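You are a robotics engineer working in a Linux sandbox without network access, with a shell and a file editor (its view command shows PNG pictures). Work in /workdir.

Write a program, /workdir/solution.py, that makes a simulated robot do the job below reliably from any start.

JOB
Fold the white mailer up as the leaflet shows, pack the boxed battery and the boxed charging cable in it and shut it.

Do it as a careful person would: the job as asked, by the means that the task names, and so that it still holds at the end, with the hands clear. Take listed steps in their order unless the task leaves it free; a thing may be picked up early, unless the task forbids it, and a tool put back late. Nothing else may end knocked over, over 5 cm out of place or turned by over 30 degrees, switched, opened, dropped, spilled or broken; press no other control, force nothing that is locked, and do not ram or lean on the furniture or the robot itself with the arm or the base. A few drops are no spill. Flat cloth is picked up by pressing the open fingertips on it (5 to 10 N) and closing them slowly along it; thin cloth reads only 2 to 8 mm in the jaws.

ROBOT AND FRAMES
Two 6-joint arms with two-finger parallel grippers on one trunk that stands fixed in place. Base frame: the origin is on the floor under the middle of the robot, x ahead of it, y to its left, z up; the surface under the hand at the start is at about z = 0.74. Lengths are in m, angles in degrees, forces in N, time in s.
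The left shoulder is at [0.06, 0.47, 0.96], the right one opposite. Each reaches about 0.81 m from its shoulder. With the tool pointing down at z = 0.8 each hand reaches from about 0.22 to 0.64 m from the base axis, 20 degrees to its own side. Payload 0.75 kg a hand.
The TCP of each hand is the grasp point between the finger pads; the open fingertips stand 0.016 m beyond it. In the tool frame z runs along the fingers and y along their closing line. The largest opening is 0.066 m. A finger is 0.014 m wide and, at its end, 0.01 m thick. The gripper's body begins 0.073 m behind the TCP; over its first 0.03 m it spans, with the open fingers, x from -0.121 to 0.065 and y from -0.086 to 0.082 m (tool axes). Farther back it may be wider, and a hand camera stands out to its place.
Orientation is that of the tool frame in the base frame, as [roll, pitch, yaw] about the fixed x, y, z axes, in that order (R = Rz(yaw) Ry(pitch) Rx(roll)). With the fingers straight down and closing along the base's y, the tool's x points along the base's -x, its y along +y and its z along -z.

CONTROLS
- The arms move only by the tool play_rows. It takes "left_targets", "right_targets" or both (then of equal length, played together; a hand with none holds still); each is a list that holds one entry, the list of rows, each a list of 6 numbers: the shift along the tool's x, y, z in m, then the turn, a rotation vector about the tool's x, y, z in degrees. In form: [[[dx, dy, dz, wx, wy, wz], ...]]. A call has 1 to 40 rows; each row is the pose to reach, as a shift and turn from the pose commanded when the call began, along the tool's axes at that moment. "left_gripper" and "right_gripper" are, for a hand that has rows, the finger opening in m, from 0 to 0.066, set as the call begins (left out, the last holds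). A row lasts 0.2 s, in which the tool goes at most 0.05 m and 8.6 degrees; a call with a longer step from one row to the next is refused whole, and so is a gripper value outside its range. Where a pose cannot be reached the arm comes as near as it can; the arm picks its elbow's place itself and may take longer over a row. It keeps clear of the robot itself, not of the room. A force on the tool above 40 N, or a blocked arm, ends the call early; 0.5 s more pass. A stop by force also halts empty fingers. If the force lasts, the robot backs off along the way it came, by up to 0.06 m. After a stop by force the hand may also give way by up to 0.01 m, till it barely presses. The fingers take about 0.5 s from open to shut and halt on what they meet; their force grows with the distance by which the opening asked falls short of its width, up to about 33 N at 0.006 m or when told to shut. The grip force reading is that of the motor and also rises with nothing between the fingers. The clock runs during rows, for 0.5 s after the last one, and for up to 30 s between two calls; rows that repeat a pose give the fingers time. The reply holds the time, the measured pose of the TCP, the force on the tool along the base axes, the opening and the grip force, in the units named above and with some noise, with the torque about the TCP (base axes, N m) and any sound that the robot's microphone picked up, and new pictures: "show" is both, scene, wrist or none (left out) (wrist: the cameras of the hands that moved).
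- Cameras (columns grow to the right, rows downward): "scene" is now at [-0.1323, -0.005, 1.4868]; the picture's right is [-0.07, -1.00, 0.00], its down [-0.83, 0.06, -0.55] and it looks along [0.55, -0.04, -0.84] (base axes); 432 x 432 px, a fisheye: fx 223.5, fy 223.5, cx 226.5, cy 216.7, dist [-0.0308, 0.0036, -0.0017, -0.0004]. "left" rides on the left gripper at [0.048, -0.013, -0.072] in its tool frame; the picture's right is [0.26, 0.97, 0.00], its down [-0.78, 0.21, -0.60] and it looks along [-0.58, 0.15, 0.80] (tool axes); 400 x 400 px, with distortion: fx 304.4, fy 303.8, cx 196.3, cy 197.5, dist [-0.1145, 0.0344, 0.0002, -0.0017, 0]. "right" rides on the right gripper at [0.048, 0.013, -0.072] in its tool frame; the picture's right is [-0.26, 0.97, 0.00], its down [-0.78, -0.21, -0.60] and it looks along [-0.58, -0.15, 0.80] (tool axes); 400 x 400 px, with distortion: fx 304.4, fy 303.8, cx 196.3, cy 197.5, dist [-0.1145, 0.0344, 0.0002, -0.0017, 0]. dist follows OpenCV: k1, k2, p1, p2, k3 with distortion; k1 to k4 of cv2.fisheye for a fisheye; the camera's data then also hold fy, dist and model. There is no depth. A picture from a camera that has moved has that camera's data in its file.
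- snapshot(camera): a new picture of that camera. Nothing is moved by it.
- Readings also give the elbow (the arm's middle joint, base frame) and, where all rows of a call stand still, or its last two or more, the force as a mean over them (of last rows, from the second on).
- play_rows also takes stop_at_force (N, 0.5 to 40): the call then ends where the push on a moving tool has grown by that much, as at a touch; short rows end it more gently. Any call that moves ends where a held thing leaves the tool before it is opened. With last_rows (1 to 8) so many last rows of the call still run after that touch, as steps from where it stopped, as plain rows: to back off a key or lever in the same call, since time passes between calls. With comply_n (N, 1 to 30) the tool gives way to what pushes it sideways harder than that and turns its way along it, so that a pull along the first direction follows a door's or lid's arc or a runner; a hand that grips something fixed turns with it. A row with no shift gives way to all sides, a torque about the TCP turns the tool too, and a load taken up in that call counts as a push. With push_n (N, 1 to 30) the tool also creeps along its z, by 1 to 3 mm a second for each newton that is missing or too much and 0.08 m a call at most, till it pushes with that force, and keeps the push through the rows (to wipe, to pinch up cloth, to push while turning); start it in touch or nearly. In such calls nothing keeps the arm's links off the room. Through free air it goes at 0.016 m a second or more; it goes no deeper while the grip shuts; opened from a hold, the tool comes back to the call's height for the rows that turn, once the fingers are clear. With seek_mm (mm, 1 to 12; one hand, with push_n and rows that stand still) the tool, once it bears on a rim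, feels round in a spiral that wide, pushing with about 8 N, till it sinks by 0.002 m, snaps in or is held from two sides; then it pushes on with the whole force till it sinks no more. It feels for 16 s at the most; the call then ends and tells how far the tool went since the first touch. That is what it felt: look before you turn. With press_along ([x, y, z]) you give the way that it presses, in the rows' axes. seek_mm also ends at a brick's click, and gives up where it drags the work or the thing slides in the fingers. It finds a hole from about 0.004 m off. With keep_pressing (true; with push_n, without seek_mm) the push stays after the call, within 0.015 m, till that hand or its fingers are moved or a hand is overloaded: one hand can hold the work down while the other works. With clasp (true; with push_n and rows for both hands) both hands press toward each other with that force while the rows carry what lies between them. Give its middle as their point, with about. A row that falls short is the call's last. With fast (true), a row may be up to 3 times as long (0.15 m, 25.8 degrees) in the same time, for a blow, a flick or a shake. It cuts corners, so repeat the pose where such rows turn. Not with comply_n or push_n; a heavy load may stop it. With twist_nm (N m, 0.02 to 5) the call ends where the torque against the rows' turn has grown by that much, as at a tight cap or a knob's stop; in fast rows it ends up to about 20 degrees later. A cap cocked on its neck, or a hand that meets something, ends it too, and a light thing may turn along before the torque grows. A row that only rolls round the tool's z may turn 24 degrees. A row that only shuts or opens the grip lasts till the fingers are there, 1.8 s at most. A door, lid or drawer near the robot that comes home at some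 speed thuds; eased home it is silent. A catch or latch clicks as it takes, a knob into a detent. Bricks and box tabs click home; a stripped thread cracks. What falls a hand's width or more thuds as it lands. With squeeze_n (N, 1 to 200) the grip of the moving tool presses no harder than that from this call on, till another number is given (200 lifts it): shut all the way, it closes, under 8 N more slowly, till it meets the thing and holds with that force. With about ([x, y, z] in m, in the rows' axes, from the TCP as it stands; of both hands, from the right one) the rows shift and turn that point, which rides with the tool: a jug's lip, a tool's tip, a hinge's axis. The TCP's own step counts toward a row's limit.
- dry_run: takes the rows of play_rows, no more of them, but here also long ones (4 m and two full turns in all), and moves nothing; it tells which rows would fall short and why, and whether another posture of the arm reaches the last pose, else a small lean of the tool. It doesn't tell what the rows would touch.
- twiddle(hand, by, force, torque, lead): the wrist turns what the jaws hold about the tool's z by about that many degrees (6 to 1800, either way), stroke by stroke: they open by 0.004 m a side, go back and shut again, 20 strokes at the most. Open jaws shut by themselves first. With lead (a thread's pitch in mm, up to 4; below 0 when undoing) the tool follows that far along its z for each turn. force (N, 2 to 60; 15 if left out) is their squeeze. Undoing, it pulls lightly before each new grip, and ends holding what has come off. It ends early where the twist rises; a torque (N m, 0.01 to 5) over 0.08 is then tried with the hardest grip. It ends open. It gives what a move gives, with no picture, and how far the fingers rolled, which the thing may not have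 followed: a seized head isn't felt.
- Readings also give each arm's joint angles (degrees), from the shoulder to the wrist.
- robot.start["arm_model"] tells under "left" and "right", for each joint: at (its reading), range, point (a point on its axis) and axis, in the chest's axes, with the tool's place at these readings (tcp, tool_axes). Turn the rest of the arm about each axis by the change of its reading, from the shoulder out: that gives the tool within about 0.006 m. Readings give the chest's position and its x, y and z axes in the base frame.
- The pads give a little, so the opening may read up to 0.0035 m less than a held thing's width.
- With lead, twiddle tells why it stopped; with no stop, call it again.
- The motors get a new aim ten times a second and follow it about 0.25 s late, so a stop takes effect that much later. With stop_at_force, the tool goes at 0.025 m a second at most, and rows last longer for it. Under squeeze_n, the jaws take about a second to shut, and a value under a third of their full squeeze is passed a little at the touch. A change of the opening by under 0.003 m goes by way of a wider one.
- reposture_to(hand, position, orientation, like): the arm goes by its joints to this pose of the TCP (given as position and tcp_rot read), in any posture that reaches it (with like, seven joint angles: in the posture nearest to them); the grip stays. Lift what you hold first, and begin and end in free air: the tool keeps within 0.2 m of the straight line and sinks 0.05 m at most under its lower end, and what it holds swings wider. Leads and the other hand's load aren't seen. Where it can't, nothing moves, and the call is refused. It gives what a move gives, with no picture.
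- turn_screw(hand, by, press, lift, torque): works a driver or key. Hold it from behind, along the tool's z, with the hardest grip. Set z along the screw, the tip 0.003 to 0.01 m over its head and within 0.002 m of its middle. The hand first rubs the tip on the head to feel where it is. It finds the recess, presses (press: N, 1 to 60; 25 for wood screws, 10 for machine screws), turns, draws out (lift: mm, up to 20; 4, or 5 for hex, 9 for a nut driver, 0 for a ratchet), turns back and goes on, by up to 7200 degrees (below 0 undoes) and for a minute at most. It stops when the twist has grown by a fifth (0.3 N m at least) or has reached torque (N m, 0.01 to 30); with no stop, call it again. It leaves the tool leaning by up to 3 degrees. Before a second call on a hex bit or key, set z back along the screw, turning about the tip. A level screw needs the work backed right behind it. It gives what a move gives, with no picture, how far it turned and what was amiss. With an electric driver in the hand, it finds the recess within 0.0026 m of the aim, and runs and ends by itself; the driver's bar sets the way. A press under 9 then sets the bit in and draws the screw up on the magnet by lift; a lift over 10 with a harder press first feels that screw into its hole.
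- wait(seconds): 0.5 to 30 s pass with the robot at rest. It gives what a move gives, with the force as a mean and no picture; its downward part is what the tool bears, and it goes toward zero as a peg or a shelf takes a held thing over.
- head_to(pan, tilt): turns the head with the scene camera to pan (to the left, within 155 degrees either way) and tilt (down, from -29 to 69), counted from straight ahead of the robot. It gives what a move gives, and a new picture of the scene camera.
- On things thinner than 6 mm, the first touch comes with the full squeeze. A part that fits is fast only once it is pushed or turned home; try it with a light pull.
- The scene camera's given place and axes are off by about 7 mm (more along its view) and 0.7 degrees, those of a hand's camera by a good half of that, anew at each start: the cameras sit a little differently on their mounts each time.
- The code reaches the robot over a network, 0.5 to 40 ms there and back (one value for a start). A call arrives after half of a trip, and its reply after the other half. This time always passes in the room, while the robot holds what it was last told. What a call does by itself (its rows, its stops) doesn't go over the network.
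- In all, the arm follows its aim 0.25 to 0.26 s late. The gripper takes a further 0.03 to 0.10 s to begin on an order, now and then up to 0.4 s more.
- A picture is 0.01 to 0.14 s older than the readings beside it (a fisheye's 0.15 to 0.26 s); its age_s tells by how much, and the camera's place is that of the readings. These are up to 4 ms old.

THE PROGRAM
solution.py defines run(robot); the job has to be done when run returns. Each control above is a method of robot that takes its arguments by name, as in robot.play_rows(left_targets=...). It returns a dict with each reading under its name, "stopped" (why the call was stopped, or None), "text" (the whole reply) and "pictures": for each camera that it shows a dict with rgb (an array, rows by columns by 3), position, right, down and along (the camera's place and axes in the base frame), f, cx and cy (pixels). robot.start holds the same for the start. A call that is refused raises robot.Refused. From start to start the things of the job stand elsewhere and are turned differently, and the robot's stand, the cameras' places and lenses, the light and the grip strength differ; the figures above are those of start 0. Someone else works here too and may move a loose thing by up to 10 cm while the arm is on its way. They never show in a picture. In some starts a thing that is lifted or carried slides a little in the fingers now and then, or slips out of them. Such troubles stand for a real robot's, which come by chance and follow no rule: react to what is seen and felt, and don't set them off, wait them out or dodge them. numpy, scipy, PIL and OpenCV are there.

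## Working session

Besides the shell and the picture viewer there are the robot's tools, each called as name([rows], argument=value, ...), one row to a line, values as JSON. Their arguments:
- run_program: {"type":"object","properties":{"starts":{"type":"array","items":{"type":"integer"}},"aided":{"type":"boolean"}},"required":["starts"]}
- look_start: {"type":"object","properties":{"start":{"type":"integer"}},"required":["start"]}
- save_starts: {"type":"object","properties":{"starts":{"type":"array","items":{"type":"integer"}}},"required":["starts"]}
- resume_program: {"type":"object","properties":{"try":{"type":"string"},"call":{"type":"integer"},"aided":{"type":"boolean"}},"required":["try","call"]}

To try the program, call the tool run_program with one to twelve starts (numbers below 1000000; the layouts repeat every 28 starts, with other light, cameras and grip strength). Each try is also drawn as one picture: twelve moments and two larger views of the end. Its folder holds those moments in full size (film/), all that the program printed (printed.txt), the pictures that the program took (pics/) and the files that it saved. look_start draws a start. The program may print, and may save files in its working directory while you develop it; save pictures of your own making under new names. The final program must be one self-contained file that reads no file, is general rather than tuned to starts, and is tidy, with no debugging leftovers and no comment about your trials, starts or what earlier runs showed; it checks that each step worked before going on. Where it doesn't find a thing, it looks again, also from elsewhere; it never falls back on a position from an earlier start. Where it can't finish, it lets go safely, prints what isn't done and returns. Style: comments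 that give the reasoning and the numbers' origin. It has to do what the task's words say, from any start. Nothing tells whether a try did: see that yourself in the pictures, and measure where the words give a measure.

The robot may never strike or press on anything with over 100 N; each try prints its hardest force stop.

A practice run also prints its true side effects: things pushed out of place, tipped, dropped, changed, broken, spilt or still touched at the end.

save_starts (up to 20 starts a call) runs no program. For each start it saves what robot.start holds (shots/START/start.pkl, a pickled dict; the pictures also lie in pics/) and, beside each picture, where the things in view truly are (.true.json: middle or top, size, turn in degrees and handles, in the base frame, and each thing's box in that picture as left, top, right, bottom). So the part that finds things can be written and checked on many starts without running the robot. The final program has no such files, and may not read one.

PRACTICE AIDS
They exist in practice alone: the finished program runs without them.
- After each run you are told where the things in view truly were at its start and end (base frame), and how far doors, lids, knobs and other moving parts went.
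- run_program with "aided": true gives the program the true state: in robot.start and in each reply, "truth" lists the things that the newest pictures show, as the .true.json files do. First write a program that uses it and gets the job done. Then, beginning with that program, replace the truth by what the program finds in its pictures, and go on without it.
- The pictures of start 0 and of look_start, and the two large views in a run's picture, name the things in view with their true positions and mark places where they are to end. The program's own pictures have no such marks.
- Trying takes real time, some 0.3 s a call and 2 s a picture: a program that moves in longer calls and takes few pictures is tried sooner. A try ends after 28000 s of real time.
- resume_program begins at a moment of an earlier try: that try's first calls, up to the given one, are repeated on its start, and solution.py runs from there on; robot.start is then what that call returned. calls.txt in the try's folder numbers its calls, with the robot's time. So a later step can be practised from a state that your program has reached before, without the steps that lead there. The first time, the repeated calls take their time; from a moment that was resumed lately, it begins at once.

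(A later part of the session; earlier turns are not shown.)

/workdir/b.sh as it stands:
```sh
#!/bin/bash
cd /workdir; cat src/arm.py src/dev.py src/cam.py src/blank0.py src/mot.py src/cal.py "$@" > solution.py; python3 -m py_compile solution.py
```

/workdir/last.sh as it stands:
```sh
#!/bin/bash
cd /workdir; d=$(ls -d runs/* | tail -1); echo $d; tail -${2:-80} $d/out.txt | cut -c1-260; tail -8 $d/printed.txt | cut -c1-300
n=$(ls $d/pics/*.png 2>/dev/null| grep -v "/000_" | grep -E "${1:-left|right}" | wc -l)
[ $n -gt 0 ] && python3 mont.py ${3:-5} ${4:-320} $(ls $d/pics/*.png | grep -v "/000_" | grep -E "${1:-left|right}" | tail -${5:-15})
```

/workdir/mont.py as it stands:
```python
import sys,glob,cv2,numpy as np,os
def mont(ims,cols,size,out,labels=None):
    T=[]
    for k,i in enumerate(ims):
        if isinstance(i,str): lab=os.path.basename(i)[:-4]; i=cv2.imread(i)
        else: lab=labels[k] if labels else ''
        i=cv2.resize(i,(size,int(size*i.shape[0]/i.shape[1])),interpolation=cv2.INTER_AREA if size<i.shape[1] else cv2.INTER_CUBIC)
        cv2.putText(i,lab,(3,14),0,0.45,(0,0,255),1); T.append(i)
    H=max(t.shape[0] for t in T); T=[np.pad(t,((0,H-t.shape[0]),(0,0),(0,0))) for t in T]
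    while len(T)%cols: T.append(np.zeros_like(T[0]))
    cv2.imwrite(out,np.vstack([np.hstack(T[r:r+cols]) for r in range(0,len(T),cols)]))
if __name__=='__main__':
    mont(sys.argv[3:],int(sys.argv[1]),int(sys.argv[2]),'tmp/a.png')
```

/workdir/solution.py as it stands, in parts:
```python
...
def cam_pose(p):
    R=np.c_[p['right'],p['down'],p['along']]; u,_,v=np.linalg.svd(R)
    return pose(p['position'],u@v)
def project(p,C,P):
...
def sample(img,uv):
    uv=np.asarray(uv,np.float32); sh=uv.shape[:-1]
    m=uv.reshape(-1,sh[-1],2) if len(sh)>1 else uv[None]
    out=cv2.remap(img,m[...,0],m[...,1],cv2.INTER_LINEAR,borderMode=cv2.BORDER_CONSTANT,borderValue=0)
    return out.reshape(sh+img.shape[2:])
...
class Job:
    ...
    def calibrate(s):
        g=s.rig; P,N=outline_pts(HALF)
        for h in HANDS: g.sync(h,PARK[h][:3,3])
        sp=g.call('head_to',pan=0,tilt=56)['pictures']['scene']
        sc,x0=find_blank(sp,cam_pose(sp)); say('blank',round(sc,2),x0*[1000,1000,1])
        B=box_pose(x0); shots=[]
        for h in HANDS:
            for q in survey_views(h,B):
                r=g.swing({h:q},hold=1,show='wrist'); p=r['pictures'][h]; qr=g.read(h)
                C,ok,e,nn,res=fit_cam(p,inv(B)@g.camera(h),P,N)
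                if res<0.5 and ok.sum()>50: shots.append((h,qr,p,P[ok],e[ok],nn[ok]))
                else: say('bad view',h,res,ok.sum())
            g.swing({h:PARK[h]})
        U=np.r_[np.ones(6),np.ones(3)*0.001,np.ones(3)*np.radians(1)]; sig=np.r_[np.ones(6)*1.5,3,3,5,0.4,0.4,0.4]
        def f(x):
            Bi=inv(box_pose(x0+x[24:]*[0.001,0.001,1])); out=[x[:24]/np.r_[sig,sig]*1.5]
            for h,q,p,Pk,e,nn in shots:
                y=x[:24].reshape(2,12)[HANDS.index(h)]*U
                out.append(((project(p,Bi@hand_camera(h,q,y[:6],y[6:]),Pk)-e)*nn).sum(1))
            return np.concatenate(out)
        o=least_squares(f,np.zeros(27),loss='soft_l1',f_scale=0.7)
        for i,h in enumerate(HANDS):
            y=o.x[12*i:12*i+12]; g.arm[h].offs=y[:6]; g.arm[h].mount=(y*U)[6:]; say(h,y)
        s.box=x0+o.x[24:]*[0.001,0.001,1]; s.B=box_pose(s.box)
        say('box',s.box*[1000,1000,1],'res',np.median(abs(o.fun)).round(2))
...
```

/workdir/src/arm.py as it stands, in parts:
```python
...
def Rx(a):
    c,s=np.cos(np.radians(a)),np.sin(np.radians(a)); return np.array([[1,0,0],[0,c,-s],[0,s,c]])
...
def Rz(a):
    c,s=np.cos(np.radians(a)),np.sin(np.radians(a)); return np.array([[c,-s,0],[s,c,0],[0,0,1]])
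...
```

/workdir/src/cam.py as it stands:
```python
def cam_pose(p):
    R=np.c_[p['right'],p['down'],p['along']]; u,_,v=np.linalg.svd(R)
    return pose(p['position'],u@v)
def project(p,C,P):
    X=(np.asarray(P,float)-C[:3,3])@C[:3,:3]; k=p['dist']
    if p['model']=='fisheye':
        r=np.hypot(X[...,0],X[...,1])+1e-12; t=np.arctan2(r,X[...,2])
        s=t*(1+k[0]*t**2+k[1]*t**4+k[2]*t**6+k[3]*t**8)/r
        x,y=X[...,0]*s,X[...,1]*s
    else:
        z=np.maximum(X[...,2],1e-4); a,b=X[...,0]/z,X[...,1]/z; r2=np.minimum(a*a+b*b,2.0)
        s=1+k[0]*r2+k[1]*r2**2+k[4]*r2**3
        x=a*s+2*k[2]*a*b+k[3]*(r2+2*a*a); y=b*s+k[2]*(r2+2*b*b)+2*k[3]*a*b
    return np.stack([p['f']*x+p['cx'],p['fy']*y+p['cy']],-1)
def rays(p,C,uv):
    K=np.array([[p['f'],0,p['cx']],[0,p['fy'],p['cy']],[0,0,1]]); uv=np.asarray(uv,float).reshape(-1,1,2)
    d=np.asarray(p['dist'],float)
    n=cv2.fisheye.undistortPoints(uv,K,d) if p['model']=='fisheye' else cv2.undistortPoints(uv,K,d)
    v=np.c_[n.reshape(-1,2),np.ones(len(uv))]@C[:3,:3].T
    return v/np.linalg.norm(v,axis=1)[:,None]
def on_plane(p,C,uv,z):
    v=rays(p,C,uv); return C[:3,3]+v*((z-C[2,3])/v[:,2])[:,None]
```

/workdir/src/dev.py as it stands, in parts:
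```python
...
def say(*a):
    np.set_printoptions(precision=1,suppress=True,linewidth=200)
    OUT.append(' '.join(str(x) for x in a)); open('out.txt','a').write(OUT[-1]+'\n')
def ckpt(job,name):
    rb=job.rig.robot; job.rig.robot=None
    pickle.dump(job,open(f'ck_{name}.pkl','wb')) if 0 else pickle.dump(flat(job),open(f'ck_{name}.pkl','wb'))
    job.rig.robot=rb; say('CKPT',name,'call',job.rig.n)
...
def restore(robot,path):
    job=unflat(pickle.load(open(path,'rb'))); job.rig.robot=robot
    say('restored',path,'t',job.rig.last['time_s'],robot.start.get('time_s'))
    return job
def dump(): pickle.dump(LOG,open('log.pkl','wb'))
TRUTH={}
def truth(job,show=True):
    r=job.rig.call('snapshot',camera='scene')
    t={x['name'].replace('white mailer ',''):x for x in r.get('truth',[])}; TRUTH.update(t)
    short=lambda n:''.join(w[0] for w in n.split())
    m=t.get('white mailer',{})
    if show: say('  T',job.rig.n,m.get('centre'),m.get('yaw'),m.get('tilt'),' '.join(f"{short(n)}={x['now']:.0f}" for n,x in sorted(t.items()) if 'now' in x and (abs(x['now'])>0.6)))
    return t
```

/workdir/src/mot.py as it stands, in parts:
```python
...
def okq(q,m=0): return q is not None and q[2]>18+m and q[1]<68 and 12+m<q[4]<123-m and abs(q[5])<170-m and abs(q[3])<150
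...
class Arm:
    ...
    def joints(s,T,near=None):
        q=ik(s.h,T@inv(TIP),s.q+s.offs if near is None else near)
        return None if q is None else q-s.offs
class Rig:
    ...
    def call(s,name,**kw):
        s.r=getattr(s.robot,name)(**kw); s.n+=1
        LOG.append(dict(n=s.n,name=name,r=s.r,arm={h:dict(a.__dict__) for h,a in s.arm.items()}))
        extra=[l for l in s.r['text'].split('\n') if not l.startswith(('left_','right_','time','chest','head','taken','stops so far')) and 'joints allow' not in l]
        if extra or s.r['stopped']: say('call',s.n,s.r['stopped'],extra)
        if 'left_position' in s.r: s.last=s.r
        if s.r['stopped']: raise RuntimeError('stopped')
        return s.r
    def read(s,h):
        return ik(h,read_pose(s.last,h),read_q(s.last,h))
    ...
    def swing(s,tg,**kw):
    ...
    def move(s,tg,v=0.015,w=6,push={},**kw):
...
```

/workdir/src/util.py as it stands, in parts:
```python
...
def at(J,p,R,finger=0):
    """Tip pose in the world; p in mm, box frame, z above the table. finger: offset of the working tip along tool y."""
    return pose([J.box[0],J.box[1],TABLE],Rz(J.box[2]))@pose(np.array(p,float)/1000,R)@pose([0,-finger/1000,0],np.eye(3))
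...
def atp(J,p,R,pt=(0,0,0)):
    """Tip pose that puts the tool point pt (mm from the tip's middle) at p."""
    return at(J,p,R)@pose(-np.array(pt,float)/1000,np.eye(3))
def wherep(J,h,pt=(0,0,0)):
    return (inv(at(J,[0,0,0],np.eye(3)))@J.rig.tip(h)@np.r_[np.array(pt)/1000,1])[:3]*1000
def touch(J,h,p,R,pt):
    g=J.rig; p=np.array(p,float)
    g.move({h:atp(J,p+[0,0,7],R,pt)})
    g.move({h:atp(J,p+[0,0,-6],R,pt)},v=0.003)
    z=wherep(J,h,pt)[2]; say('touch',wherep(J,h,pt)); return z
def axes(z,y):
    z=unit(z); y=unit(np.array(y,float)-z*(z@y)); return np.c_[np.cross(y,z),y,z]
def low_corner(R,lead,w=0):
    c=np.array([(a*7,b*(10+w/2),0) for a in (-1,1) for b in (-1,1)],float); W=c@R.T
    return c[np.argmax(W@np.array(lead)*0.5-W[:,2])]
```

View /workdir/runs/012_start2/film.png

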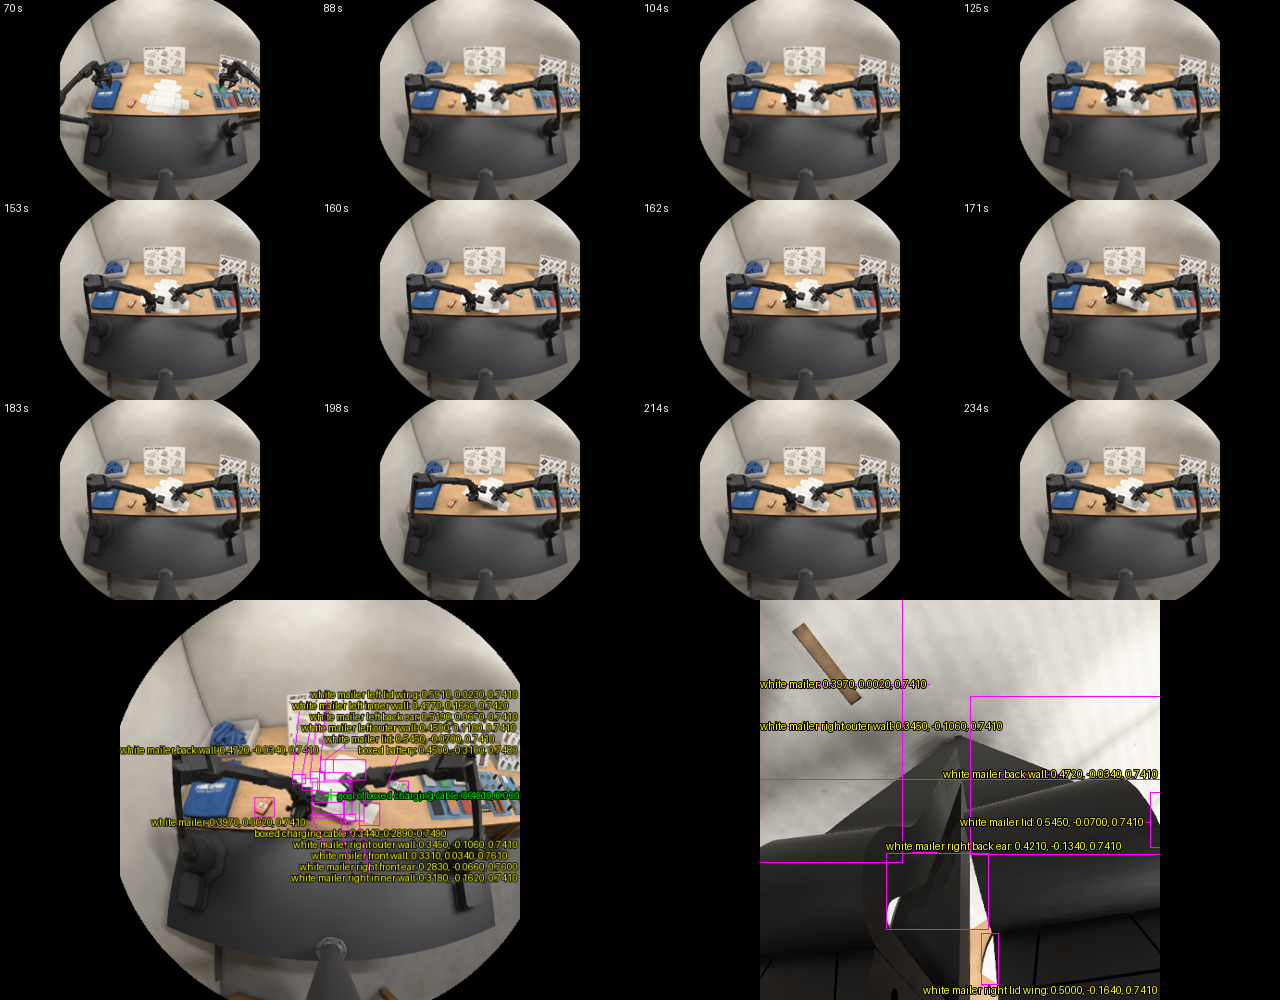

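```bash
cd /workdir; cat > src/e8.py <<'E'
def run(robot):
    try:
        J=restore(robot,'/workdir/runs/006_start2/ck_cal.pkl'); g=J.rig
        RH=axes([0,-0.35,-1],[1,0,0])
        if not okq(g.arm['right'].joints(at(J,[40,40,0],RH))): RH=RH@Rz(180)
        say(g.arm['right'].joints(at(J,[40,40,0],RH)),(RH*100).round())
        RL=Rx(-4)@axes([0.3,0,-1],[0,1,0]); pt=low_corner(RL,[0,1,0]); X=-45
        g.swing({'right':at(J,[40,40,60],RH),'left':atp(J,[X,-122,60],RL,pt)},grip={'right':0.066,'left':0})
        g.move({'right':at(J,[40,40,10],RH)})
        g.move({'right':at(J,[40,40,2],RH)},v=0.003,push={'right':[0,0,-14]})
        say('hold',wherep(J,'right',(0,38,0)),wherep(J,'right',(0,-38,0)))
        z=touch(J,'left',[X,-122,0],RL,pt)
        def mv(y,zz,v=0.006,t=True,R=RL,**k):
            g.move({'left':atp(J,[X,y,zz+z],R,pt)},v=v,**k)
            if t: say(np.array([y,zz]),wherep(J,'left',pt)-[0,0,z]); truth(J)
        def pol(a,r,dz=0,**k): mv(-53.6-r*np.cos(np.radians(a)),r*np.sin(np.radians(a))-dz,**k)
        mv(-122,-1,t=0); mv(-105,-1,v=0.003)
        for a in (10,20,28): pol(a,52,t=a>20)
        mv(-122,25,t=0); mv(-122,1,t=1)
        mv(-108,1,v=0.003)
        for a in (20,35,50): pol(a,55,5,t=a>40)
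        mv(-122,30,t=0); mv(-122,8,t=1)
        ckpt(J,'lift')
        R2=Rx(25)@RL
        mv(-120,8,R=R2,t=0); mv(-103,10,R=R2)
        for a in (25,40,55,70,90): pol(a,48,R=R2,t=a>60)
        pol(50,48,R=R2,t=0);pol(30,48,R=R2)
        pol(50,48,R=R2,t=0);pol(70,48,R=R2,t=0);pol(90,48,R=R2)
        g.call('wait',seconds=30)
        pol(50,48,R=R2,t=0);pol(30,48,R=R2)
        for top in (120,150,175):
            for a in range(45,top+1,15): pol(a,46,R=R2,t=a+15>top)
            for a in range(top-15,40,-20): pol(a,46,R=R2,t=0)
            pol(35,48,R=R2)
        ckpt(J,'over')
    finally: dump()
E
./b.sh src/util.py src/e8.py
```

```text
(no output)
```

resume_program(try="runs/006_start2", call=18, aided=true)

```text
start 2: the program crashed; ended at 102 s after 24 calls; force stops 0; side effects: spares box is still touched; picture: runs/013_start2/film.png
truly, at the start (base frame, m): white mailer middle [0.365, 0.01, 0.741], turned -100.0 degrees; boxed battery middle [0.45, -0.31, 0.748], turned -30.0 degrees; white mailer inside top [0.369, 0.009, 0.742], turned -100.0 degrees; boxed charging cable middle [0.344, 0.289, 0.749], turned 66.0 degrees; white mailer left front ear middle [0.304, 0.134, 0.741], turned to -0.0 degrees (shut 90.0, open 0.0); white mailer left outer wall middle [0.385, 0.128, 0.741], turned to -0.0 degrees (shut 90.0, open 0.0); white mailer left wall top middle [0.391, 0.159, 0.741], turned to 0.0 degrees (shut 90.0, open 0.0); white mailer left inner wall middle [0.396, 0.189, 0.741], turned to 0.0 degrees (shut 90.0, open 0.0); white mailer front wall middle [0.284, 0.024, 0.741], turned to 0.0 degrees (shut 90.0, open 0.0); white mailer left back ear middle [0.464, 0.107, 0.741], turned to 0.0 degrees (shut 90.0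, open 0.0); white mailer back wall middle [0.447, -0.004, 0.741], turned to -0.0 degrees (shut 90.0, open 0.0); white mailer left lid wing middle [0.546, 0.085, 0.741], turned to 0.0 degrees (shut 90.0, open 0.0); white mailer right front ear middle [0.267, -0.087, 0.741], turned to -0.0 degrees (shut 90.0, open 0.0); white mailer right outer wall middle [0.345, -0.108, 0.741], turned to -0.0 degrees (shut 90.0, open 0.0); white mailer right inner wall middle [0.335, -0.17, 0.741], turned to 0.0 degrees (shut 90.0, open 0.0); white mailer right wall top middle [0.34, -0.139, 0.741], turned to 0.0 degrees (shut 90.0, open 0.0)
truly, at the end (base frame, m): white mailer middle [0.367, 0.011, 0.741], turned -100.0 degrees; boxed battery middle [0.45, -0.31, 0.748], turned -30.0 degrees; white mailer inside top [0.371, 0.01, 0.742], turned -100.0 degrees; boxed charging cable middle [0.344, 0.289, 0.749], turned 66.0 degrees; white mailer back wall middle [0.448, -0.003, 0.741], turned to 0.1 degrees (shut 90.0, open 0.0); white mailer front wall middle [0.287, 0.024, 0.749], turned to 15.5 degrees (shut 90.0, open 0.0); white mailer right back ear middle [0.428, -0.113, 0.741], turned to 0.1 degrees (shut 90.0, open 0.0); white mailer left front ear middle [0.307, 0.134, 0.748], turned to -0.0 degrees (shut 90.0, open 0.0); white mailer right outer wall middle [0.347, -0.107, 0.741], turned to 0.1 degrees (shut 90.0, open 0.0); white mailer lid middle [0.529, -0.016, 0.741], turned to -0.1 degrees (shut 90.0, open 0.0); white mailer right front ear middle [0.27, -0.086, 0.748], turned to -0.0 degrees (shut 90.0, open 0.0); white mailer right inner wall middle [0.337, -0.169, 0.741], turned to -0.0 degrees (shut 90.0, open 0.0); white mailer left outer wall middle [0.387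, 0.129, 0.741], turned to 0.1 degrees (shut 90.0, open 0.0); white mailer left back ear middle [0.465, 0.108, 0.741], turned to 0.0 degrees (shut 90.0, open 0.0); white mailer left lid wing middle [0.547, 0.086, 0.741], turned to -0.0 degrees (shut 90.0, open 0.0); white mailer left inner wall middle [0.397, 0.191, 0.741], turned to -0.0 degrees (shut 90.0, open 0.0)
truly, parts that move: white mailer left front ear turns from 90 (shut) to 0 (open) degrees: -0 at the start, -0 to -0 on the way, -0 at the end; white mailer left outer wall turns from 90 (shut) to 0 (open) degrees: -0 at the start, -0 to 0.1 on the way, 0.1 at the end; white mailer left wall top turns from 90 (shut) to 0 (open) degrees: 0 at the start, 0 to 0 on the way, 0 at the end; white mailer left inner wall turns from 90 (shut) to 0 (open) degrees: 0 at the start, 0 to 0 on the way, -0 at the end; white mailer front wall turns from 90 (shut) to 0 (open) degrees: 0 at the start, 0 to 40.6 on the way, 15.5 at the end; white mailer left back ear turns from 90 (shut) to 0 (open) degrees: 0 at the start, 0 to 0 on the way, 0 at the end; white mailer back wall turns from 90 (shut) to 0 (open) degrees: -0 at the start, -0 to 1.4 on the way, 0.1 at the end; white mailer left lid wing turns from 90 (shut) to 0 (open) degrees: 0 at the start, 0 to 0 on the way, -0 at the end
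Traceback (most recent call last):
  File "solution.py", line 361, in run
    mv(-120,8,R=R2,t=0); mv(-103,10,R=R2)
    ~~^^^^^^^^^^^^^^^^^
  File "solution.py", line 350, in mv
    g.move({'left':atp(J,[X,y,zz+z],R,pt)},v=v,**k)
    ~~~~~~^^^^^^^^^^^^^^^^^^^^^^^^^^^^^^^^^^^^^^^^^
  File "solution.py", line 232, in move
    if not okq(q): raise Unreachable((h,k,i,q))
                   ^^^^^^^^^^^^^^^^^^^^^^^^^^^^
<run_path>.Unreachable: ('left', 0, 3, array([ 65.9,  27.6, 119.7, -18.3,  11.3, -14.5]))
```

```bash
cd /workdir; ./last.sh scene 80 4 300 12
```

```text
runs/013_start2
restored /workdir/runs/006_start2/ck_cal.pkl t 69.9 71.0
[  45.1   66.3   39.    17.3   86.9 -127.3] [[  0. 100.   0.]
 [ 94.   0. -33.]
 [-33.   0. -94.]]
hold [80.6 41.2  2.5] [ 4.6 39.3  1.9]
touch [ -44.6 -122.7   -2.2]
[-105   -1] [ -44.3 -109.6    0.1]
  T 26 [0.366, 0.01, 0.741] -99.0 0 
[-99.5  24.4] [ -44.3 -105.1   23.2]
  T 30 [0.366, 0.01, 0.742] -100.0 1 bw=1 fw=20
[-122    1] [ -45.4 -123.6    1.6]
  T 33 [0.366, 0.011, 0.741] -100.0 0 fw=3
[-108    1] [ -44.5 -109.     2.2]
  T 35 [0.366, 0.011, 0.741] -100.0 0 fw=3
[-89.   37.1] [-44.3 -94.1  36.9]
  T 39 [0.367, 0.011, 0.741] -100.0 0 fw=41
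[-122    8] [ -45.8 -124.     7.5]
  T 42 [0.367, 0.011, 0.741] -100.0 0 fw=16
CKPT lift call 42
    ~~^^^^^^^^^^^^^^^^^
  File "solution.py", line 350, in mv
    g.move({'left':atp(J,[X,y,zz+z],R,pt)},v=v,**k)
    ~~~~~~^^^^^^^^^^^^^^^^^^^^^^^^^^^^^^^^^^^^^^^^^
  File "solution.py", line 232, in move
    if not okq(q): raise Unreachable((h,k,i,q))
                   ^^^^^^^^^^^^^^^^^^^^^^^^^^^^
<run_path>.Unreachable: ('left', 0, 3, array([ 65.9,  27.6, 119.7, -18.3,  11.3, -14.5]))
```

```bash
cd /workdir; cat > src/e9.py <<'E'
def run(robot):
    try:
        J=restore(robot,'/workdir/runs/013_start2/ck_lift.pkl'); g=J.rig; J.box=J.box+[0.001,0,0]
        RL=Rx(-4)@axes([0.3,0,-1],[0,1,0]); pt=low_corner(RL,[0,1,0]); X=-45; z=-2.2
        def mv(y,zz,v=0.008,t=True,R=RL,**k):
            g.move({'left':atp(J,[X,y,zz+z],R,pt)},v=v,**k)
            if t: say(np.array([y,zz]),wherep(J,'left',pt)-[0,0,z]); truth(J)
        def arc(aa,r,R=RL,t=True):
            g.move({'left':[atp(J,[X,-53.6-r*np.cos(np.radians(a)),r*np.sin(np.radians(a))+z],R,pt) for a in aa]},v=0.008)
            if t: say(aa[-1],r,wherep(J,'left',pt)-[0,0,z]); truth(J)
        R2=Rx(6)@axes([0.0,0,-1],[0,1,0])
        mv(-120,4,R=R2,t=0); mv(-110,4,R=R2,t=0)
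        arc([10,20,30,40],54,R2,0); arc([50,60],51,R2); arc([70,80,90],47,R2)
        arc([70,50,30],52,R2)
        arc([50,70,90],47,R2)
        g.call('wait',seconds=30)
        arc([70,50,30],52,R2)
        for top in (120,150,175):
            arc(list(range(45,top,10))+[top],45,R2)
            arc(list(range(top-10,40,-10))+[35],47,R2)
        ckpt(J,'over')
    finally: dump()
E
./b.sh src/util.py src/e9.py
```

```text
(no output)
```

resume_program(try="runs/013_start2", call=42, aided=true)

```text
start 2: the program crashed; ended at 158 s after 19 calls; force stops 1, the hardest at 40 N; side effects: spares box is still touched; spares box front is still touched; picture: runs/014_start2/film.png
truly, at the start (base frame, m): white mailer middle [0.365, 0.01, 0.741], turned -100.0 degrees; boxed battery middle [0.45, -0.31, 0.748], turned -30.0 degrees; white mailer inside top [0.369, 0.009, 0.742], turned -100.0 degrees; boxed charging cable middle [0.344, 0.289, 0.749], turned 66.0 degrees; white mailer left front ear middle [0.304, 0.134, 0.741], turned to -0.0 degrees (shut 90.0, open 0.0); white mailer left outer wall middle [0.385, 0.128, 0.741], turned to -0.0 degrees (shut 90.0, open 0.0); white mailer left wall top middle [0.391, 0.159, 0.741], turned to 0.0 degrees (shut 90.0, open 0.0); white mailer left inner wall middle [0.396, 0.189, 0.741], turned to 0.0 degrees (shut 90.0, open 0.0); white mailer front wall middle [0.284, 0.024, 0.741], turned to 0.0 degrees (shut 90.0, open 0.0); white mailer left back ear middle [0.464, 0.107, 0.741], turned to 0.0 degrees (shut 90.0, open 0.0); white mailer back wall middle [0.447, -0.004, 0.741], turned to -0.0 degrees (shut 90.0, open 0.0); white mailer left lid wing middle [0.546, 0.085, 0.741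], turned to 0.0 degrees (shut 90.0, open 0.0); white mailer right front ear middle [0.267, -0.087, 0.741], turned to -0.0 degrees (shut 90.0, open 0.0); white mailer right outer wall middle [0.345, -0.108, 0.741], turned to -0.0 degrees (shut 90.0, open 0.0); white mailer right inner wall middle [0.335, -0.17, 0.741], turned to 0.0 degrees (shut 90.0, open 0.0); white mailer right wall top middle [0.34, -0.139, 0.741], turned to 0.0 degrees (shut 90.0, open 0.0)
truly, at the end (base frame, m): white mailer middle [0.373, 0.008, 0.741], turned -99.0 degrees; boxed battery middle [0.45, -0.31, 0.748], turned -30.0 degrees; white mailer inside top [0.377, 0.007, 0.742], turned -99.0 degrees; boxed charging cable middle [0.344, 0.289, 0.749], turned 66.0 degrees; white mailer front wall middle [0.34, 0.013, 0.762], turned to 132.0 degrees (shut 90.0, open 0.0); white mailer back wall middle [0.455, -0.006, 0.741], turned to 0.0 degrees (shut 90.0, open 0.0); white mailer right back ear middle [0.436, -0.116, 0.741], turned to 0.1 degrees (shut 90.0, open 0.0); white mailer left front ear middle [0.356, 0.124, 0.761], turned to -0.1 degrees (shut 90.0, open 0.0); white mailer right outer wall middle [0.354, -0.111, 0.741], turned to 0.1 degrees (shut 90.0, open 0.0); white mailer right front ear middle [0.321, -0.097, 0.761], turned to -0.0 degrees (shut 90.0, open 0.0); white mailer left outer wall middle [0.393, 0.126, 0.741], turned to 0.1 degrees (shut 90.0, open 0.0); white mailer lid middle [0.535, -0.018, 0.741], turned to -0.0 degrees (shut 90.0, open 0.0); white mailer right inner wall middle [0.345, -0.172, 0.741], turned to -0.0 degrees (shut 90.0, open 0.0); white mailer left inner wall middle [0.402, 0.187, 0.741], turned to -0.0 degrees (shut 90.0, open 0.0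); white mailer tuck flap middle [0.613, -0.031, 0.741], turned to 0.0 degrees (shut 90.0, open 0.0); mailer leaflet middle [0.788, 0.01, 0.873], turned -89.0 degrees
truly, parts that move: white mailer left front ear turns from 90 (shut) to 0 (open) degrees: -0 at the start, -0.1 to -0 on the way, -0.1 at the end; white mailer left outer wall turns from 90 (shut) to 0 (open) degrees: -0 at the start, -0 to 0.1 on the way, 0.1 at the end; white mailer left wall top turns from 90 (shut) to 0 (open) degrees: 0 at the start, 0 to 0 on the way, 0 at the end; white mailer left inner wall turns from 90 (shut) to 0 (open) degrees: 0 at the start, 0 to 0 on the way, -0 at the end; white mailer front wall turns from 90 (shut) to 0 (open) degrees: 0 at the start, 0 to 132 on the way, 132 at the end; white mailer left back ear turns from 90 (shut) to 0 (open) degrees: 0 at the start, 0 to 0 on the way, 0 at the end; white mailer back wall turns from 90 (shut) to 0 (open) degrees: -0 at the start, -0 to 1.2 on the way, 0 at the end; white mailer left lid wing turns from 90 (shut) to 0 (open) degrees: 0 at the start, 0 to 0 on the way, -0 at the end
Traceback (most recent call last):
  File "solution.py", line 355, in run
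    arc(list(range(45,top,10))+[top],45,R2)
    ~~~^^^^^^^^^^^^^^^^^^^^^^^^^^^^^^^^^^^^
  File "solution.py", line 345, in arc
    g.move({'left':[atp(J,[X,-53.6-r*np.cos(np.radians(a)),r*np.sin(np.radians(a))+z],R,pt) for a in aa]},v=0.008)
    ~~~~~~^^^^^^^^^^^^^^^^^^^^^^^^^^^^^^^^^^^^^^^^^^^^^^^^^^^^^^^^^^^^^^^^^^^^^^^^^^^^^^^^^^^^^^^^^^^^^^^^^^^^^^^^
  File "solution.py", line 238, in move
    return s.play(qs,push=Fs,**kw)
           ~~~~~~^^^^^^^^^^^^^^^^^
  File "solution.py", line 209, in play
    s.call('play_rows',**args,**k)
    ~~~~~~^^^^^^^^^^^^^^^^^^^^^^^^
  File "solution.py", line 179, in call
    if s.r['stopped']: raise RuntimeError('stopped')
                       ^^^^^^^^^^^^^^^^^^^^^^^^^^^^^
RuntimeError: stopped
```

```bash
cd /workdir; ./last.sh scene 80 4 300 12
```

```text
runs/014_start2
restored /workdir/runs/013_start2/ck_lift.pkl t 101.7 101.7
call 43 None ["left hand out of reach, approached as far as the arm can: row 3 (row 3: the arm would meet the robot's body; short by 0.002 m and 4.0 degrees)"]
60 51 [-48.2 -83.1  44.6]
  T 47 [0.367, 0.011, 0.741] -100.0 0 fw=56
90 47 [-47.9 -54.   44.9]
  T 49 [0.367, 0.011, 0.741] -100.0 0 fw=88
30 52 [-47.3 -97.1  26.4]
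  T 51 [0.367, 0.011, 0.741] -100.0 0 fw=43
90 47 [-47.8 -54.   44.6]
  T 53 [0.367, 0.011, 0.741] -100.0 0 fw=88
30 52 [-46.7 -97.8  27.2]
  T 56 [0.368, 0.012, 0.741] -100.0 0 fw=52
120 45 [-45.8 -34.4  39.2]
  T 58 [0.369, 0.011, 0.741] -99.0 0 fw=113
35 47 [-46.9 -91.4  27.5]
  T 60 [0.369, 0.011, 0.741] -100.0 0 
call 61 stopped in row 14 (left hand): the force on the tool passed its limit at 40 N (the readings are from after the stop) (hand on the other arm); the commanded pose is now the measured one ['stopped in row 14 (left hand): the force on the tool passed its l
           ~~~~~~^^^^^^^^^^^^^^^^^
  File "solution.py", line 209, in play
    s.call('play_rows',**args,**k)
    ~~~~~~^^^^^^^^^^^^^^^^^^^^^^^^
  File "solution.py", line 179, in call
    if s.r['stopped']: raise RuntimeError('stopped')
                       ^^^^^^^^^^^^^^^^^^^^^^^^^^^^^
RuntimeError: stopped
```

```bash
cd /workdir; python3 - <<'E'
s=open('src/dev.py').read()
s=s.replace("""    r=job.rig.call('snapshot',camera='scene')
    t={x['name'].replace('white mailer ',''):x for x in r.get('truth',[])}; TRUTH.update(t)""","""    t={}
    for c in cams:
        r=job.rig.call('snapshot',camera=c)
        t.update({x['name'].replace('white mailer ',''):x for x in r.get('truth',[])})
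    TRUTH.update(t)""").replace("def truth(job,show=True):","def truth(job,show=True,cams=('scene',)):")
open('src/dev.py','w').write(s)
s=open('src/e9.py').read()
i=s.index("        arc([10,20")
s=s[:i]+"""        arc([10,20,30,40],54,R2,0); arc([50,60],51,R2,0); arc([70,80,90,100,110,120],46,R2)
        for w in (0,5,10,30,60,120):
            while w>0: g.call('wait',seconds=min(w,30)); w-=30
            say('t',g.r['time_s'])
            arc([100,80,60,40],48,R2,0); truth(J,cams=('scene','left'))
            g.call('wait',seconds=10); truth(J,cams=('scene','left'))
            arc([60,80,100,110,120],46,R2,0); truth(J,cams=('scene','left'))
    finally: dump()
"""
open('src/e9.py','w').write(s.replace("mv(-120,4,R=R2,t=0); ","mv(-116,6,R=R2,t=0); "))
E
./b.sh src/util.py src/e9.py
```

```text
(no output)
```

resume_program(try="runs/013_start2", call=42, aided=true)

```text
start 2: the program crashed; ended at 110 s after 6 calls; force stops 0; side effects: spares box is still touched; spares box front is still touched; picture: runs/015_start2/film.png
truly, at the start (base frame, m): white mailer middle [0.365, 0.01, 0.741], turned -100.0 degrees; boxed battery middle [0.45, -0.31, 0.748], turned -30.0 degrees; white mailer inside top [0.369, 0.009, 0.742], turned -100.0 degrees; boxed charging cable middle [0.344, 0.289, 0.749], turned 66.0 degrees; white mailer left front ear middle [0.304, 0.134, 0.741], turned to -0.0 degrees (shut 90.0, open 0.0); white mailer left outer wall middle [0.385, 0.128, 0.741], turned to -0.0 degrees (shut 90.0, open 0.0); white mailer left wall top middle [0.391, 0.159, 0.741], turned to 0.0 degrees (shut 90.0, open 0.0); white mailer left inner wall middle [0.396, 0.189, 0.741], turned to 0.0 degrees (shut 90.0, open 0.0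); white mailer front wall middle [0.284, 0.024, 0.741], turned to 0.0 degrees (shut 90.0, open 0.0); white mailer left back ear middle [0.464, 0.107, 0.741], turned to 0.0 degrees (shut 90.0, open 0.0); white mailer back wall middle [0.447, -0.004, 0.741], turned to -0.0 degrees (shut 90.0, open 0.0); white mailer left lid wing middle [0.546, 0.085, 0.741], turned to 0.0 degrees (shut 90.0, open 0.0); white mailer right front ear middle [0.267, -0.087, 0.741], turned to -0.0 degrees (shut 90.0, open 0.0); white mailer right outer wall middle [0.345, -0.108, 0.741], turned to -0.0 degrees (shut 90.0, open 0.0); white mailer right inner wall middle [0.335, -0.17, 0.741], turned to 0.0 degrees (shut 90.0, open 0.0); white mailer right wall top middle [0.34, -0.139, 0.741], turned to 0.0 degrees (shut 90.0, open 0.0)
truly, at the end (base frame, m): white mailer middle [0.367, 0.011, 0.741], turned -99.0 degrees; boxed battery middle [0.45, -0.31, 0.748], turned -30.0 degrees; white mailer inside top [0.371, 0.01, 0.742], turned -99.0 degrees; boxed charging cable middle [0.344, 0.289, 0.749], turned 66.0 degrees; white mailer front wall middle [0.326, 0.018, 0.767], turned to 113.1 degrees (shut 90.0, open 0.0); white mailer back wall middle [0.449, -0.003, 0.741], turned to 0.1 degrees (shut 90.0, open 0.0); white mailer right back ear middle [0.429, -0.113, 0.741], turned to 0.1 degrees (shut 90.0, open 0.0); white mailer left front ear middle [0.343, 0.128, 0.766], turned to -0.0 degrees (shut 90.0, open 0.0); white mailer right outer wall middle [0.347, -0.107, 0.741], turned to 0.1 degrees (shut 90.0, open 0.0); white mailer left outer wall middle [0.387, 0.129, 0.741], turned to 0.0 degrees (shut 90.0, open 0.0); white mailer right front ear middle [0.307, -0.092,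 0.766], turned to -0.0 degrees (shut 90.0, open 0.0); white mailer lid middle [0.529, -0.016, 0.741], turned to -0.1 degrees (shut 90.0, open 0.0); white mailer right inner wall middle [0.337, -0.169, 0.741], turned to -0.0 degrees (shut 90.0, open 0.0); white mailer left inner wall middle [0.397, 0.191, 0.741], turned to -0.0 degrees (shut 90.0, open 0.0); white mailer tuck flap middle [0.606, -0.029, 0.741], turned to 0.0 degrees (shut 90.0, open 0.0); mailer leaflet middle [0.788, 0.01, 0.873], turned -89.0 degrees
truly, parts that move: white mailer left front ear turns from 90 (shut) to 0 (open) degrees: -0 at the start, -0 to -0 on the way, -0 at the end; white mailer left outer wall turns from 90 (shut) to 0 (open) degrees: -0 at the start, -0 to -0 on the way, 0 at the end; white mailer left wall top turns from 90 (shut) to 0 (open) degrees: 0 at the start, 0 to 0 on the way, 0 at the end; white mailer left inner wall turns from 90 (shut) to 0 (open) degrees: 0 at the start, 0 to 0 on the way, -0 at the end; white mailer front wall turns from 90 (shut) to 0 (open) degrees: 0 at the start, 0 to 113.1 on the way, 113.1 at the end; white mailer left back ear turns from 90 (shut) to 0 (open) degrees: 0 at the start, 0 to 0 on the way, 0 at the end; white mailer back wall turns from 90 (shut) to 0 (open) degrees: -0 at the start, -0 to 0.2 on the way, 0.1 at the end; white mailer left lid wing turns from 90 (shut) to 0 (open) degrees: 0 at the start, 0 to 0 on the way, -0 at the end
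Traceback (most recent call last):
  File "solution.py", line 355, in run
    say('t',g.r['time_s'])
            ~~~^^^^^^^^^^
KeyError: 'time_s'
```

```bash
cd /workdir; ./last.sh scene 80 4 300 12
```

```text
runs/015_start2
restored /workdir/runs/013_start2/ck_lift.pkl t 101.7 101.7
call 43 None ["left hand out of reach, approached as far as the arm can: row 4 (row 4: the arm would meet the robot's body; short by 0.002 m and 6.0 degrees)"]
120 46 [-43.7 -34.8  41. ]
  T 48 [0.367, 0.011, 0.741] -99.0 0 fw=113
  File "<frozen runpy>", line 203, in _run_module_as_main
  File "<frozen runpy>", line 88, in _run_code
  File "solution.py", line 355, in run
    say('t',g.r['time_s'])
            ~~~^^^^^^^^^^
KeyError: 'time_s'
```

```bash
cd /workdir; sed -i "s/g.r\['time_s'\]/g.last['time_s']/" src/e9.py
cat >> src/e9.py <<'E'
_run=run
def run(robot):
    try: _run(robot)
    except Exception as e:
        import traceback; say(traceback.format_exc()[-600:])
E
./b.sh src/util.py src/e9.py
```

```text
(no output)
```

resume_program(try="runs/013_start2", call=42, aided=true)

```text
start 2: the program ran to its end; ended at 437 s after 69 calls; force stops 0; side effects: spares box is still touched; spares box front is still touched; picture: runs/016_start2/film.png
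truly, at the start (base frame, m): white mailer middle [0.365, 0.01, 0.741], turned -100.0 degrees; boxed battery middle [0.45, -0.31, 0.748], turned -30.0 degrees; white mailer inside top [0.369, 0.009, 0.742], turned -100.0 degrees; boxed charging cable middle [0.344, 0.289, 0.749], turned 66.0 degrees; white mailer left front ear middle [0.304, 0.134, 0.741], turned to -0.0 degrees (shut 90.0, open 0.0); white mailer left outer wall middle [0.385, 0.128, 0.741], turned to -0.0 degrees (shut 90.0, open 0.0); white mailer left wall top middle [0.391, 0.159, 0.741], turned to 0.0 degrees (shut 90.0, open 0.0); white mailer left inner wall middle [0.396, 0.189, 0.741], turned to 0.0 degrees (shut 90.0, open 0.0); white mailer front wall middle [0.284, 0.024, 0.741], turned to 0.0 degrees (shut 90.0, open 0.0); white mailer left back ear middle [0.464, 0.107, 0.741], turned to 0.0 degrees (shut 90.0, open 0.0); white mailer back wall middle [0.447, -0.004, 0.741], turned to -0.0 degrees (shut 90.0, open 0.0); white mailer left lid wing middle [0.546, 0.085, 0.741], turned to 0.0 degrees (shut 90.0, open 0.0); white mailer right front ear middle [0.267, -0.087, 0.741], turned to -0.0 degrees (shut 90.0, open 0.0); white mailer right outer wall middle [0.345, -0.108, 0.741], turned to -0.0 degrees (shut 90.0, open 0.0); white mailer right inner wall middle [0.335, -0.17, 0.741], turned to 0.0 degrees (shut 90.0, open 0.0); white mailer right wall top middle [0.34, -0.139, 0.741], turned to 0.0 degrees (shut 90.0, open 0.0)
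truly, at the end (base frame, m): white mailer middle [0.374, 0.009, 0.741], turned -100.0 degrees; boxed battery middle [0.45, -0.31, 0.748], turned -30.0 degrees; white mailer inside top [0.378, 0.008, 0.742], turned -100.0 degrees; boxed charging cable middle [0.344, 0.289, 0.749], turned 66.0 degrees; white mailer front wall middle [0.329, 0.017, 0.769], turned to 106.2 degrees (shut 90.0, open 0.0); white mailer back wall middle [0.456, -0.005, 0.741], turned to 0.1 degrees (shut 90.0, open 0.0); white mailer left front ear middle [0.348, 0.127, 0.767], turned to 0.0 degrees (shut 90.0, open 0.0); white mailer right back ear middle [0.435, -0.115, 0.741], turned to 0.2 degrees (shut 90.0, open 0.0); white mailer right outer wall middle [0.354, -0.109, 0.741], turned to 0.1 degrees (shut 90.0, open 0.0); white mailer left outer wall middle [0.395, 0.127, 0.741], turned to 0.0 degrees (shut 90.0, open 0.0); white mailer right front ear middle [0.31, -0.093, 0.767], turned to 0.0 degrees (shut 90.0, open 0.0); white mailer lid middle [0.536, -0.019, 0.741], turned to -0.1 degrees (shut 90.0, open 0.0); white mailer right inner wall middle [0.343, -0.17, 0.741], turned to -0.0 degrees (shut 90.0, open 0.0); white mailer left inner wall middle [0.406, 0.188, 0.741], turned to -0.0 degrees (shut 90.0, open 0.0); white mailer tuck flap middle [0.613, -0.033, 0.741], turned to 0.0 degrees (shut 90.0, open 0.0); mailer leaflet middle [0.788, 0.01, 0.873], turned -89.0 degrees
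truly, parts that move: white mailer left front ear turns from 90 (shut) to 0 (open) degrees: -0 at the start, -0 to -0 on the way, 0 at the end; white mailer left outer wall turns from 90 (shut) to 0 (open) degrees: -0 at the start, -0 to -0 on the way, 0 at the end; white mailer left wall top turns from 90 (shut) to 0 (open) degrees: 0 at the start, 0 to 0 on the way, 0 at the end; white mailer left inner wall turns from 90 (shut) to 0 (open) degrees: 0 at the start, 0 to 0 on the way, -0 at the end; white mailer front wall turns from 90 (shut) to 0 (open) degrees: 0 at the start, 0 to 113.3 on the way, 106.2 at the end; white mailer left back ear turns from 90 (shut) to 0 (open) degrees: 0 at the start, 0 to 0 on the way, 0 at the end; white mailer back wall turns from 90 (shut) to 0 (open) degrees: -0 at the start, -0 to 0.1 on the way, 0.1 at the end; white mailer left lid wing turns from 90 (shut) to 0 (open) degrees: 0 at the start, 0 to 0 on the way, -0 at the end
```

```bash
cd /workdir; ./last.sh scene 80 4 300 12
```

```text
runs/016_start2
restored /workdir/runs/013_start2/ck_lift.pkl t 101.7 101.7
call 43 None ["left hand out of reach, approached as far as the arm can: row 4 (row 4: the arm would meet the robot's body; short by 0.002 m and 6.0 degrees)"]
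120 46 [-43.7 -34.7  41.1]
  T 48 [0.367, 0.011, 0.741] -99.0 0 fw=113
t 109.8
  T 51 [0.367, 0.011, 0.741] -99.0 0 fw=57
  T 54 [0.368, 0.011, 0.741] -99.0 0 fw=57
  T 57 [0.368, 0.011, 0.741] -99.0 0 fw=112
t 131.6
  T 61 [0.368, 0.011, 0.741] -99.0 0 fw=65
  T 64 [0.368, 0.011, 0.741] -99.0 0 fw=65
  T 67 [0.368, 0.011, 0.741] -99.0 0 fw=112
t 158.5
  T 71 [0.369, 0.011, 0.741] -99.0 0 fw=66
  T 74 [0.369, 0.011, 0.741] -100.0 0 fw=66
  T 77 [0.369, 0.011, 0.741] -100.0 0 fw=111
t 205.3
  T 81 [0.371, 0.01, 0.741] -100.0 0 fw=66
  T 84 [0.371, 0.011, 0.741] -100.0 0 fw=66
  T 87 [0.371, 0.011, 0.741] -100.0 0 fw=109
t 282.8
  T 92 [0.372, 0.01, 0.741] -100.0 0 fw=66
  T 95 [0.372, 0.01, 0.741] -100.0 0 fw=66
  T 98 [0.372, 0.01, 0.741] -100.0 0 fw=108
t 421.2
  T 105 [0.374, 0.009, 0.741] -100.0 0 fw=66
  T 108 [0.374, 0.009, 0.741] -100.0 0 fw=66
  T 111 [0.374, 0.009, 0.741] -100.0 0 fw=106
```

```bash
cd /workdir
cat > tmp/t.py <<'E'
exec(open('solution.py').read())
import json,glob
for n in range(20):
    st=pickle.load(open(f'shots/{n}/start.pkl','rb')); p=st['pictures']['scene']; C=cam_pose(p)
    T={}
    for f in glob.glob(f'shots/{n}/pics/*.true.json'):
        d=json.load(open(f))
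        for x in (d if isinstance(d,list) else d['things']): T[x['name']]=x
    X,Y=np.meshgrid(np.arange(0.05,0.95,0.002),np.array([-0.36,-0.3,-0.25,0.25,0.3,0.36]),indexing='ij')
    im=sample(p['rgb'].astype(np.float32),project(p,C,np.stack([X,Y,X*0+0.74],-1)))+1
    wood=(im[...,0]/im[...,2]>1.25)&(im[...,0]>60)
    e=[X[np.argmax(wood[:,k]),0] for k in range(6)]
    m=T['white mailer']; b=T.get('boxed battery',{}); c=T.get('boxed charging cable',{})
    print(n,m['centre'][:2],m['yaw'],'edge',np.round(e,2),T.get('mailer leaflet',{}).get('centre'),b.get('centre',[0,0])[:2],c.get('centre',[0,0])[:2])
E
python3 tmp/t.py; python3 - <<'E'
import cv2,numpy as np
exec(open('/workdir/solution.py').read())
ims=[]
for n in (0,2,5,7,11,14):
    st=pickle.load(open(f'/workdir/shots/{n}/start.pkl','rb')); p=st['pictures']['scene']; C=cam_pose(p)
    X,Y=np.meshgrid(np.arange(0.95,0.0,-0.0025),np.arange(0.65,-0.65,-0.0025),indexing='ij')
    im=sample(p['rgb'],project(p,C,np.stack([X,Y,X*0+0.74],-1))).copy()
    for x in np.arange(0.1,0.95,0.1): 
        r=int((0.95-x)/0.0025); im[r,::6]=(255,0,0); cv2.putText(im,f'{x:.1f}',(2,r),0,0.35,(255,255,0))
    for y in np.arange(-0.6,0.65,0.1): im[::6,int((0.65-y)/0.0025)]=(255,0,0)
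    ims.append(im)
cv2.imwrite('/workdir/tmp/a.png',np.vstack([np.hstack(ims[:3]),np.hstack(ims[3:])])[...,::-1])
E
```

```text
0 [0.354, -0.003] -66.0 edge [0.23 0.23 0.23 0.23 0.23 0.23] None [0.414, -0.304] [0.39, 0.247]
1 [0.297, -0.115] -110.0 edge [0.23 0.29 0.38 0.23 0.23 0.23] None [0.449, -0.424] [0.31, 0.158]
2 [0.365, 0.01] -100.0 edge [0.23 0.23 0.23 0.23 0.23 0.23] None [0.45, -0.31] [0.344, 0.289]
3 [0.351, -0.007] -56.0 edge [0.22 0.22 0.22 0.22 0.22 0.22] None [0.363, -0.34] [0.379, 0.253]
4 [0.288, 0.027] -111.0 edge [0.22 0.22 0.22 0.23 0.23 0.23] None [0.321, -0.375] [0.51, 0.336]
5 [0.304, -0.008] -81.0 edge [0.21 0.21 0.21 0.21 0.21 0.21] None [0.323, -0.343] [0.296, 0.302]
6 [0.333, -0.018] -74.0 edge [0.23 0.23 0.23 0.24 0.24 0.24] None [0.557, -0.361] [0.316, 0.289]
7 [0.349, -0.092] -108.0 edge [0.22 0.23 0.23 0.23 0.23 0.23] None [0.298, -0.35] [0.504, 0.246]
8 [0.337, -0.063] -89.0 edge [0.21 0.22 0.22 0.22 0.23 0.23] None [0.456, -0.395] [0.355, 0.252]
9 [0.35, 0.007] -124.0 edge [0.22 0.22 0.22 0.21 0.21 0.22] None [0.399, -0.312] [0.253, 0.338]
10 [0.405, -0.083] -123.0 edge [0.22 0.21 0.22 0.22 0.22 0.22] None [0.5, -0.357] [0.536, 0.292]
11 [0.356, 0.086] -102.0 edge [0.24 0.25 0.24 0.24 0.24 0.23] None [0.336, -0.231] [0.383, 0.418]
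12 [0.297, 0.068] -91.0 edge [0.22 0.22 0.22 0.23 0.23 0.23] None [0.538, -0.212] [0.521, 0.329]
13 [0.335, 0.02] -86.0 edge [0.22 0.22 0.22 0.22 0.22 0.22] None [0.378, -0.295] [0.254, 0.341]
14 [0.33, -0.02] -94.0 edge [0.23 0.23 0.23 0.22 0.22 0.22] None [0.405, -0.374] [0.379, 0.264]
15 [0.346, -0.071] -78.0 edge [0.23 0.23 0.24 0.23 0.24 0.24] None [0.334, -0.367] [0.355, 0.241]
16 [0.311, -0.053] -81.0 edge [0.21 0.21 0.21 0.22 0.21 0.21] None [0.417, -0.309] [0.273, 0.239]
17 [0.358, -0.087] -90.0 edge [0.23 0.23 0.23 0.23 0.22 0.23] None [0.325, -0.464] [0.469, 0.268]
18 [0.34, -0.035] -99.0 edge [0.23 0.23 0.23 0.23 0.23 0.23] None [0.527, -0.253] [0.428, 0.258]
19 [0.347, -0.059] -66.0 edge [0.23 0.23 0.23 0.22 0.22 0.22] None [0.391, -0.461] [0.289, 0.207]
```

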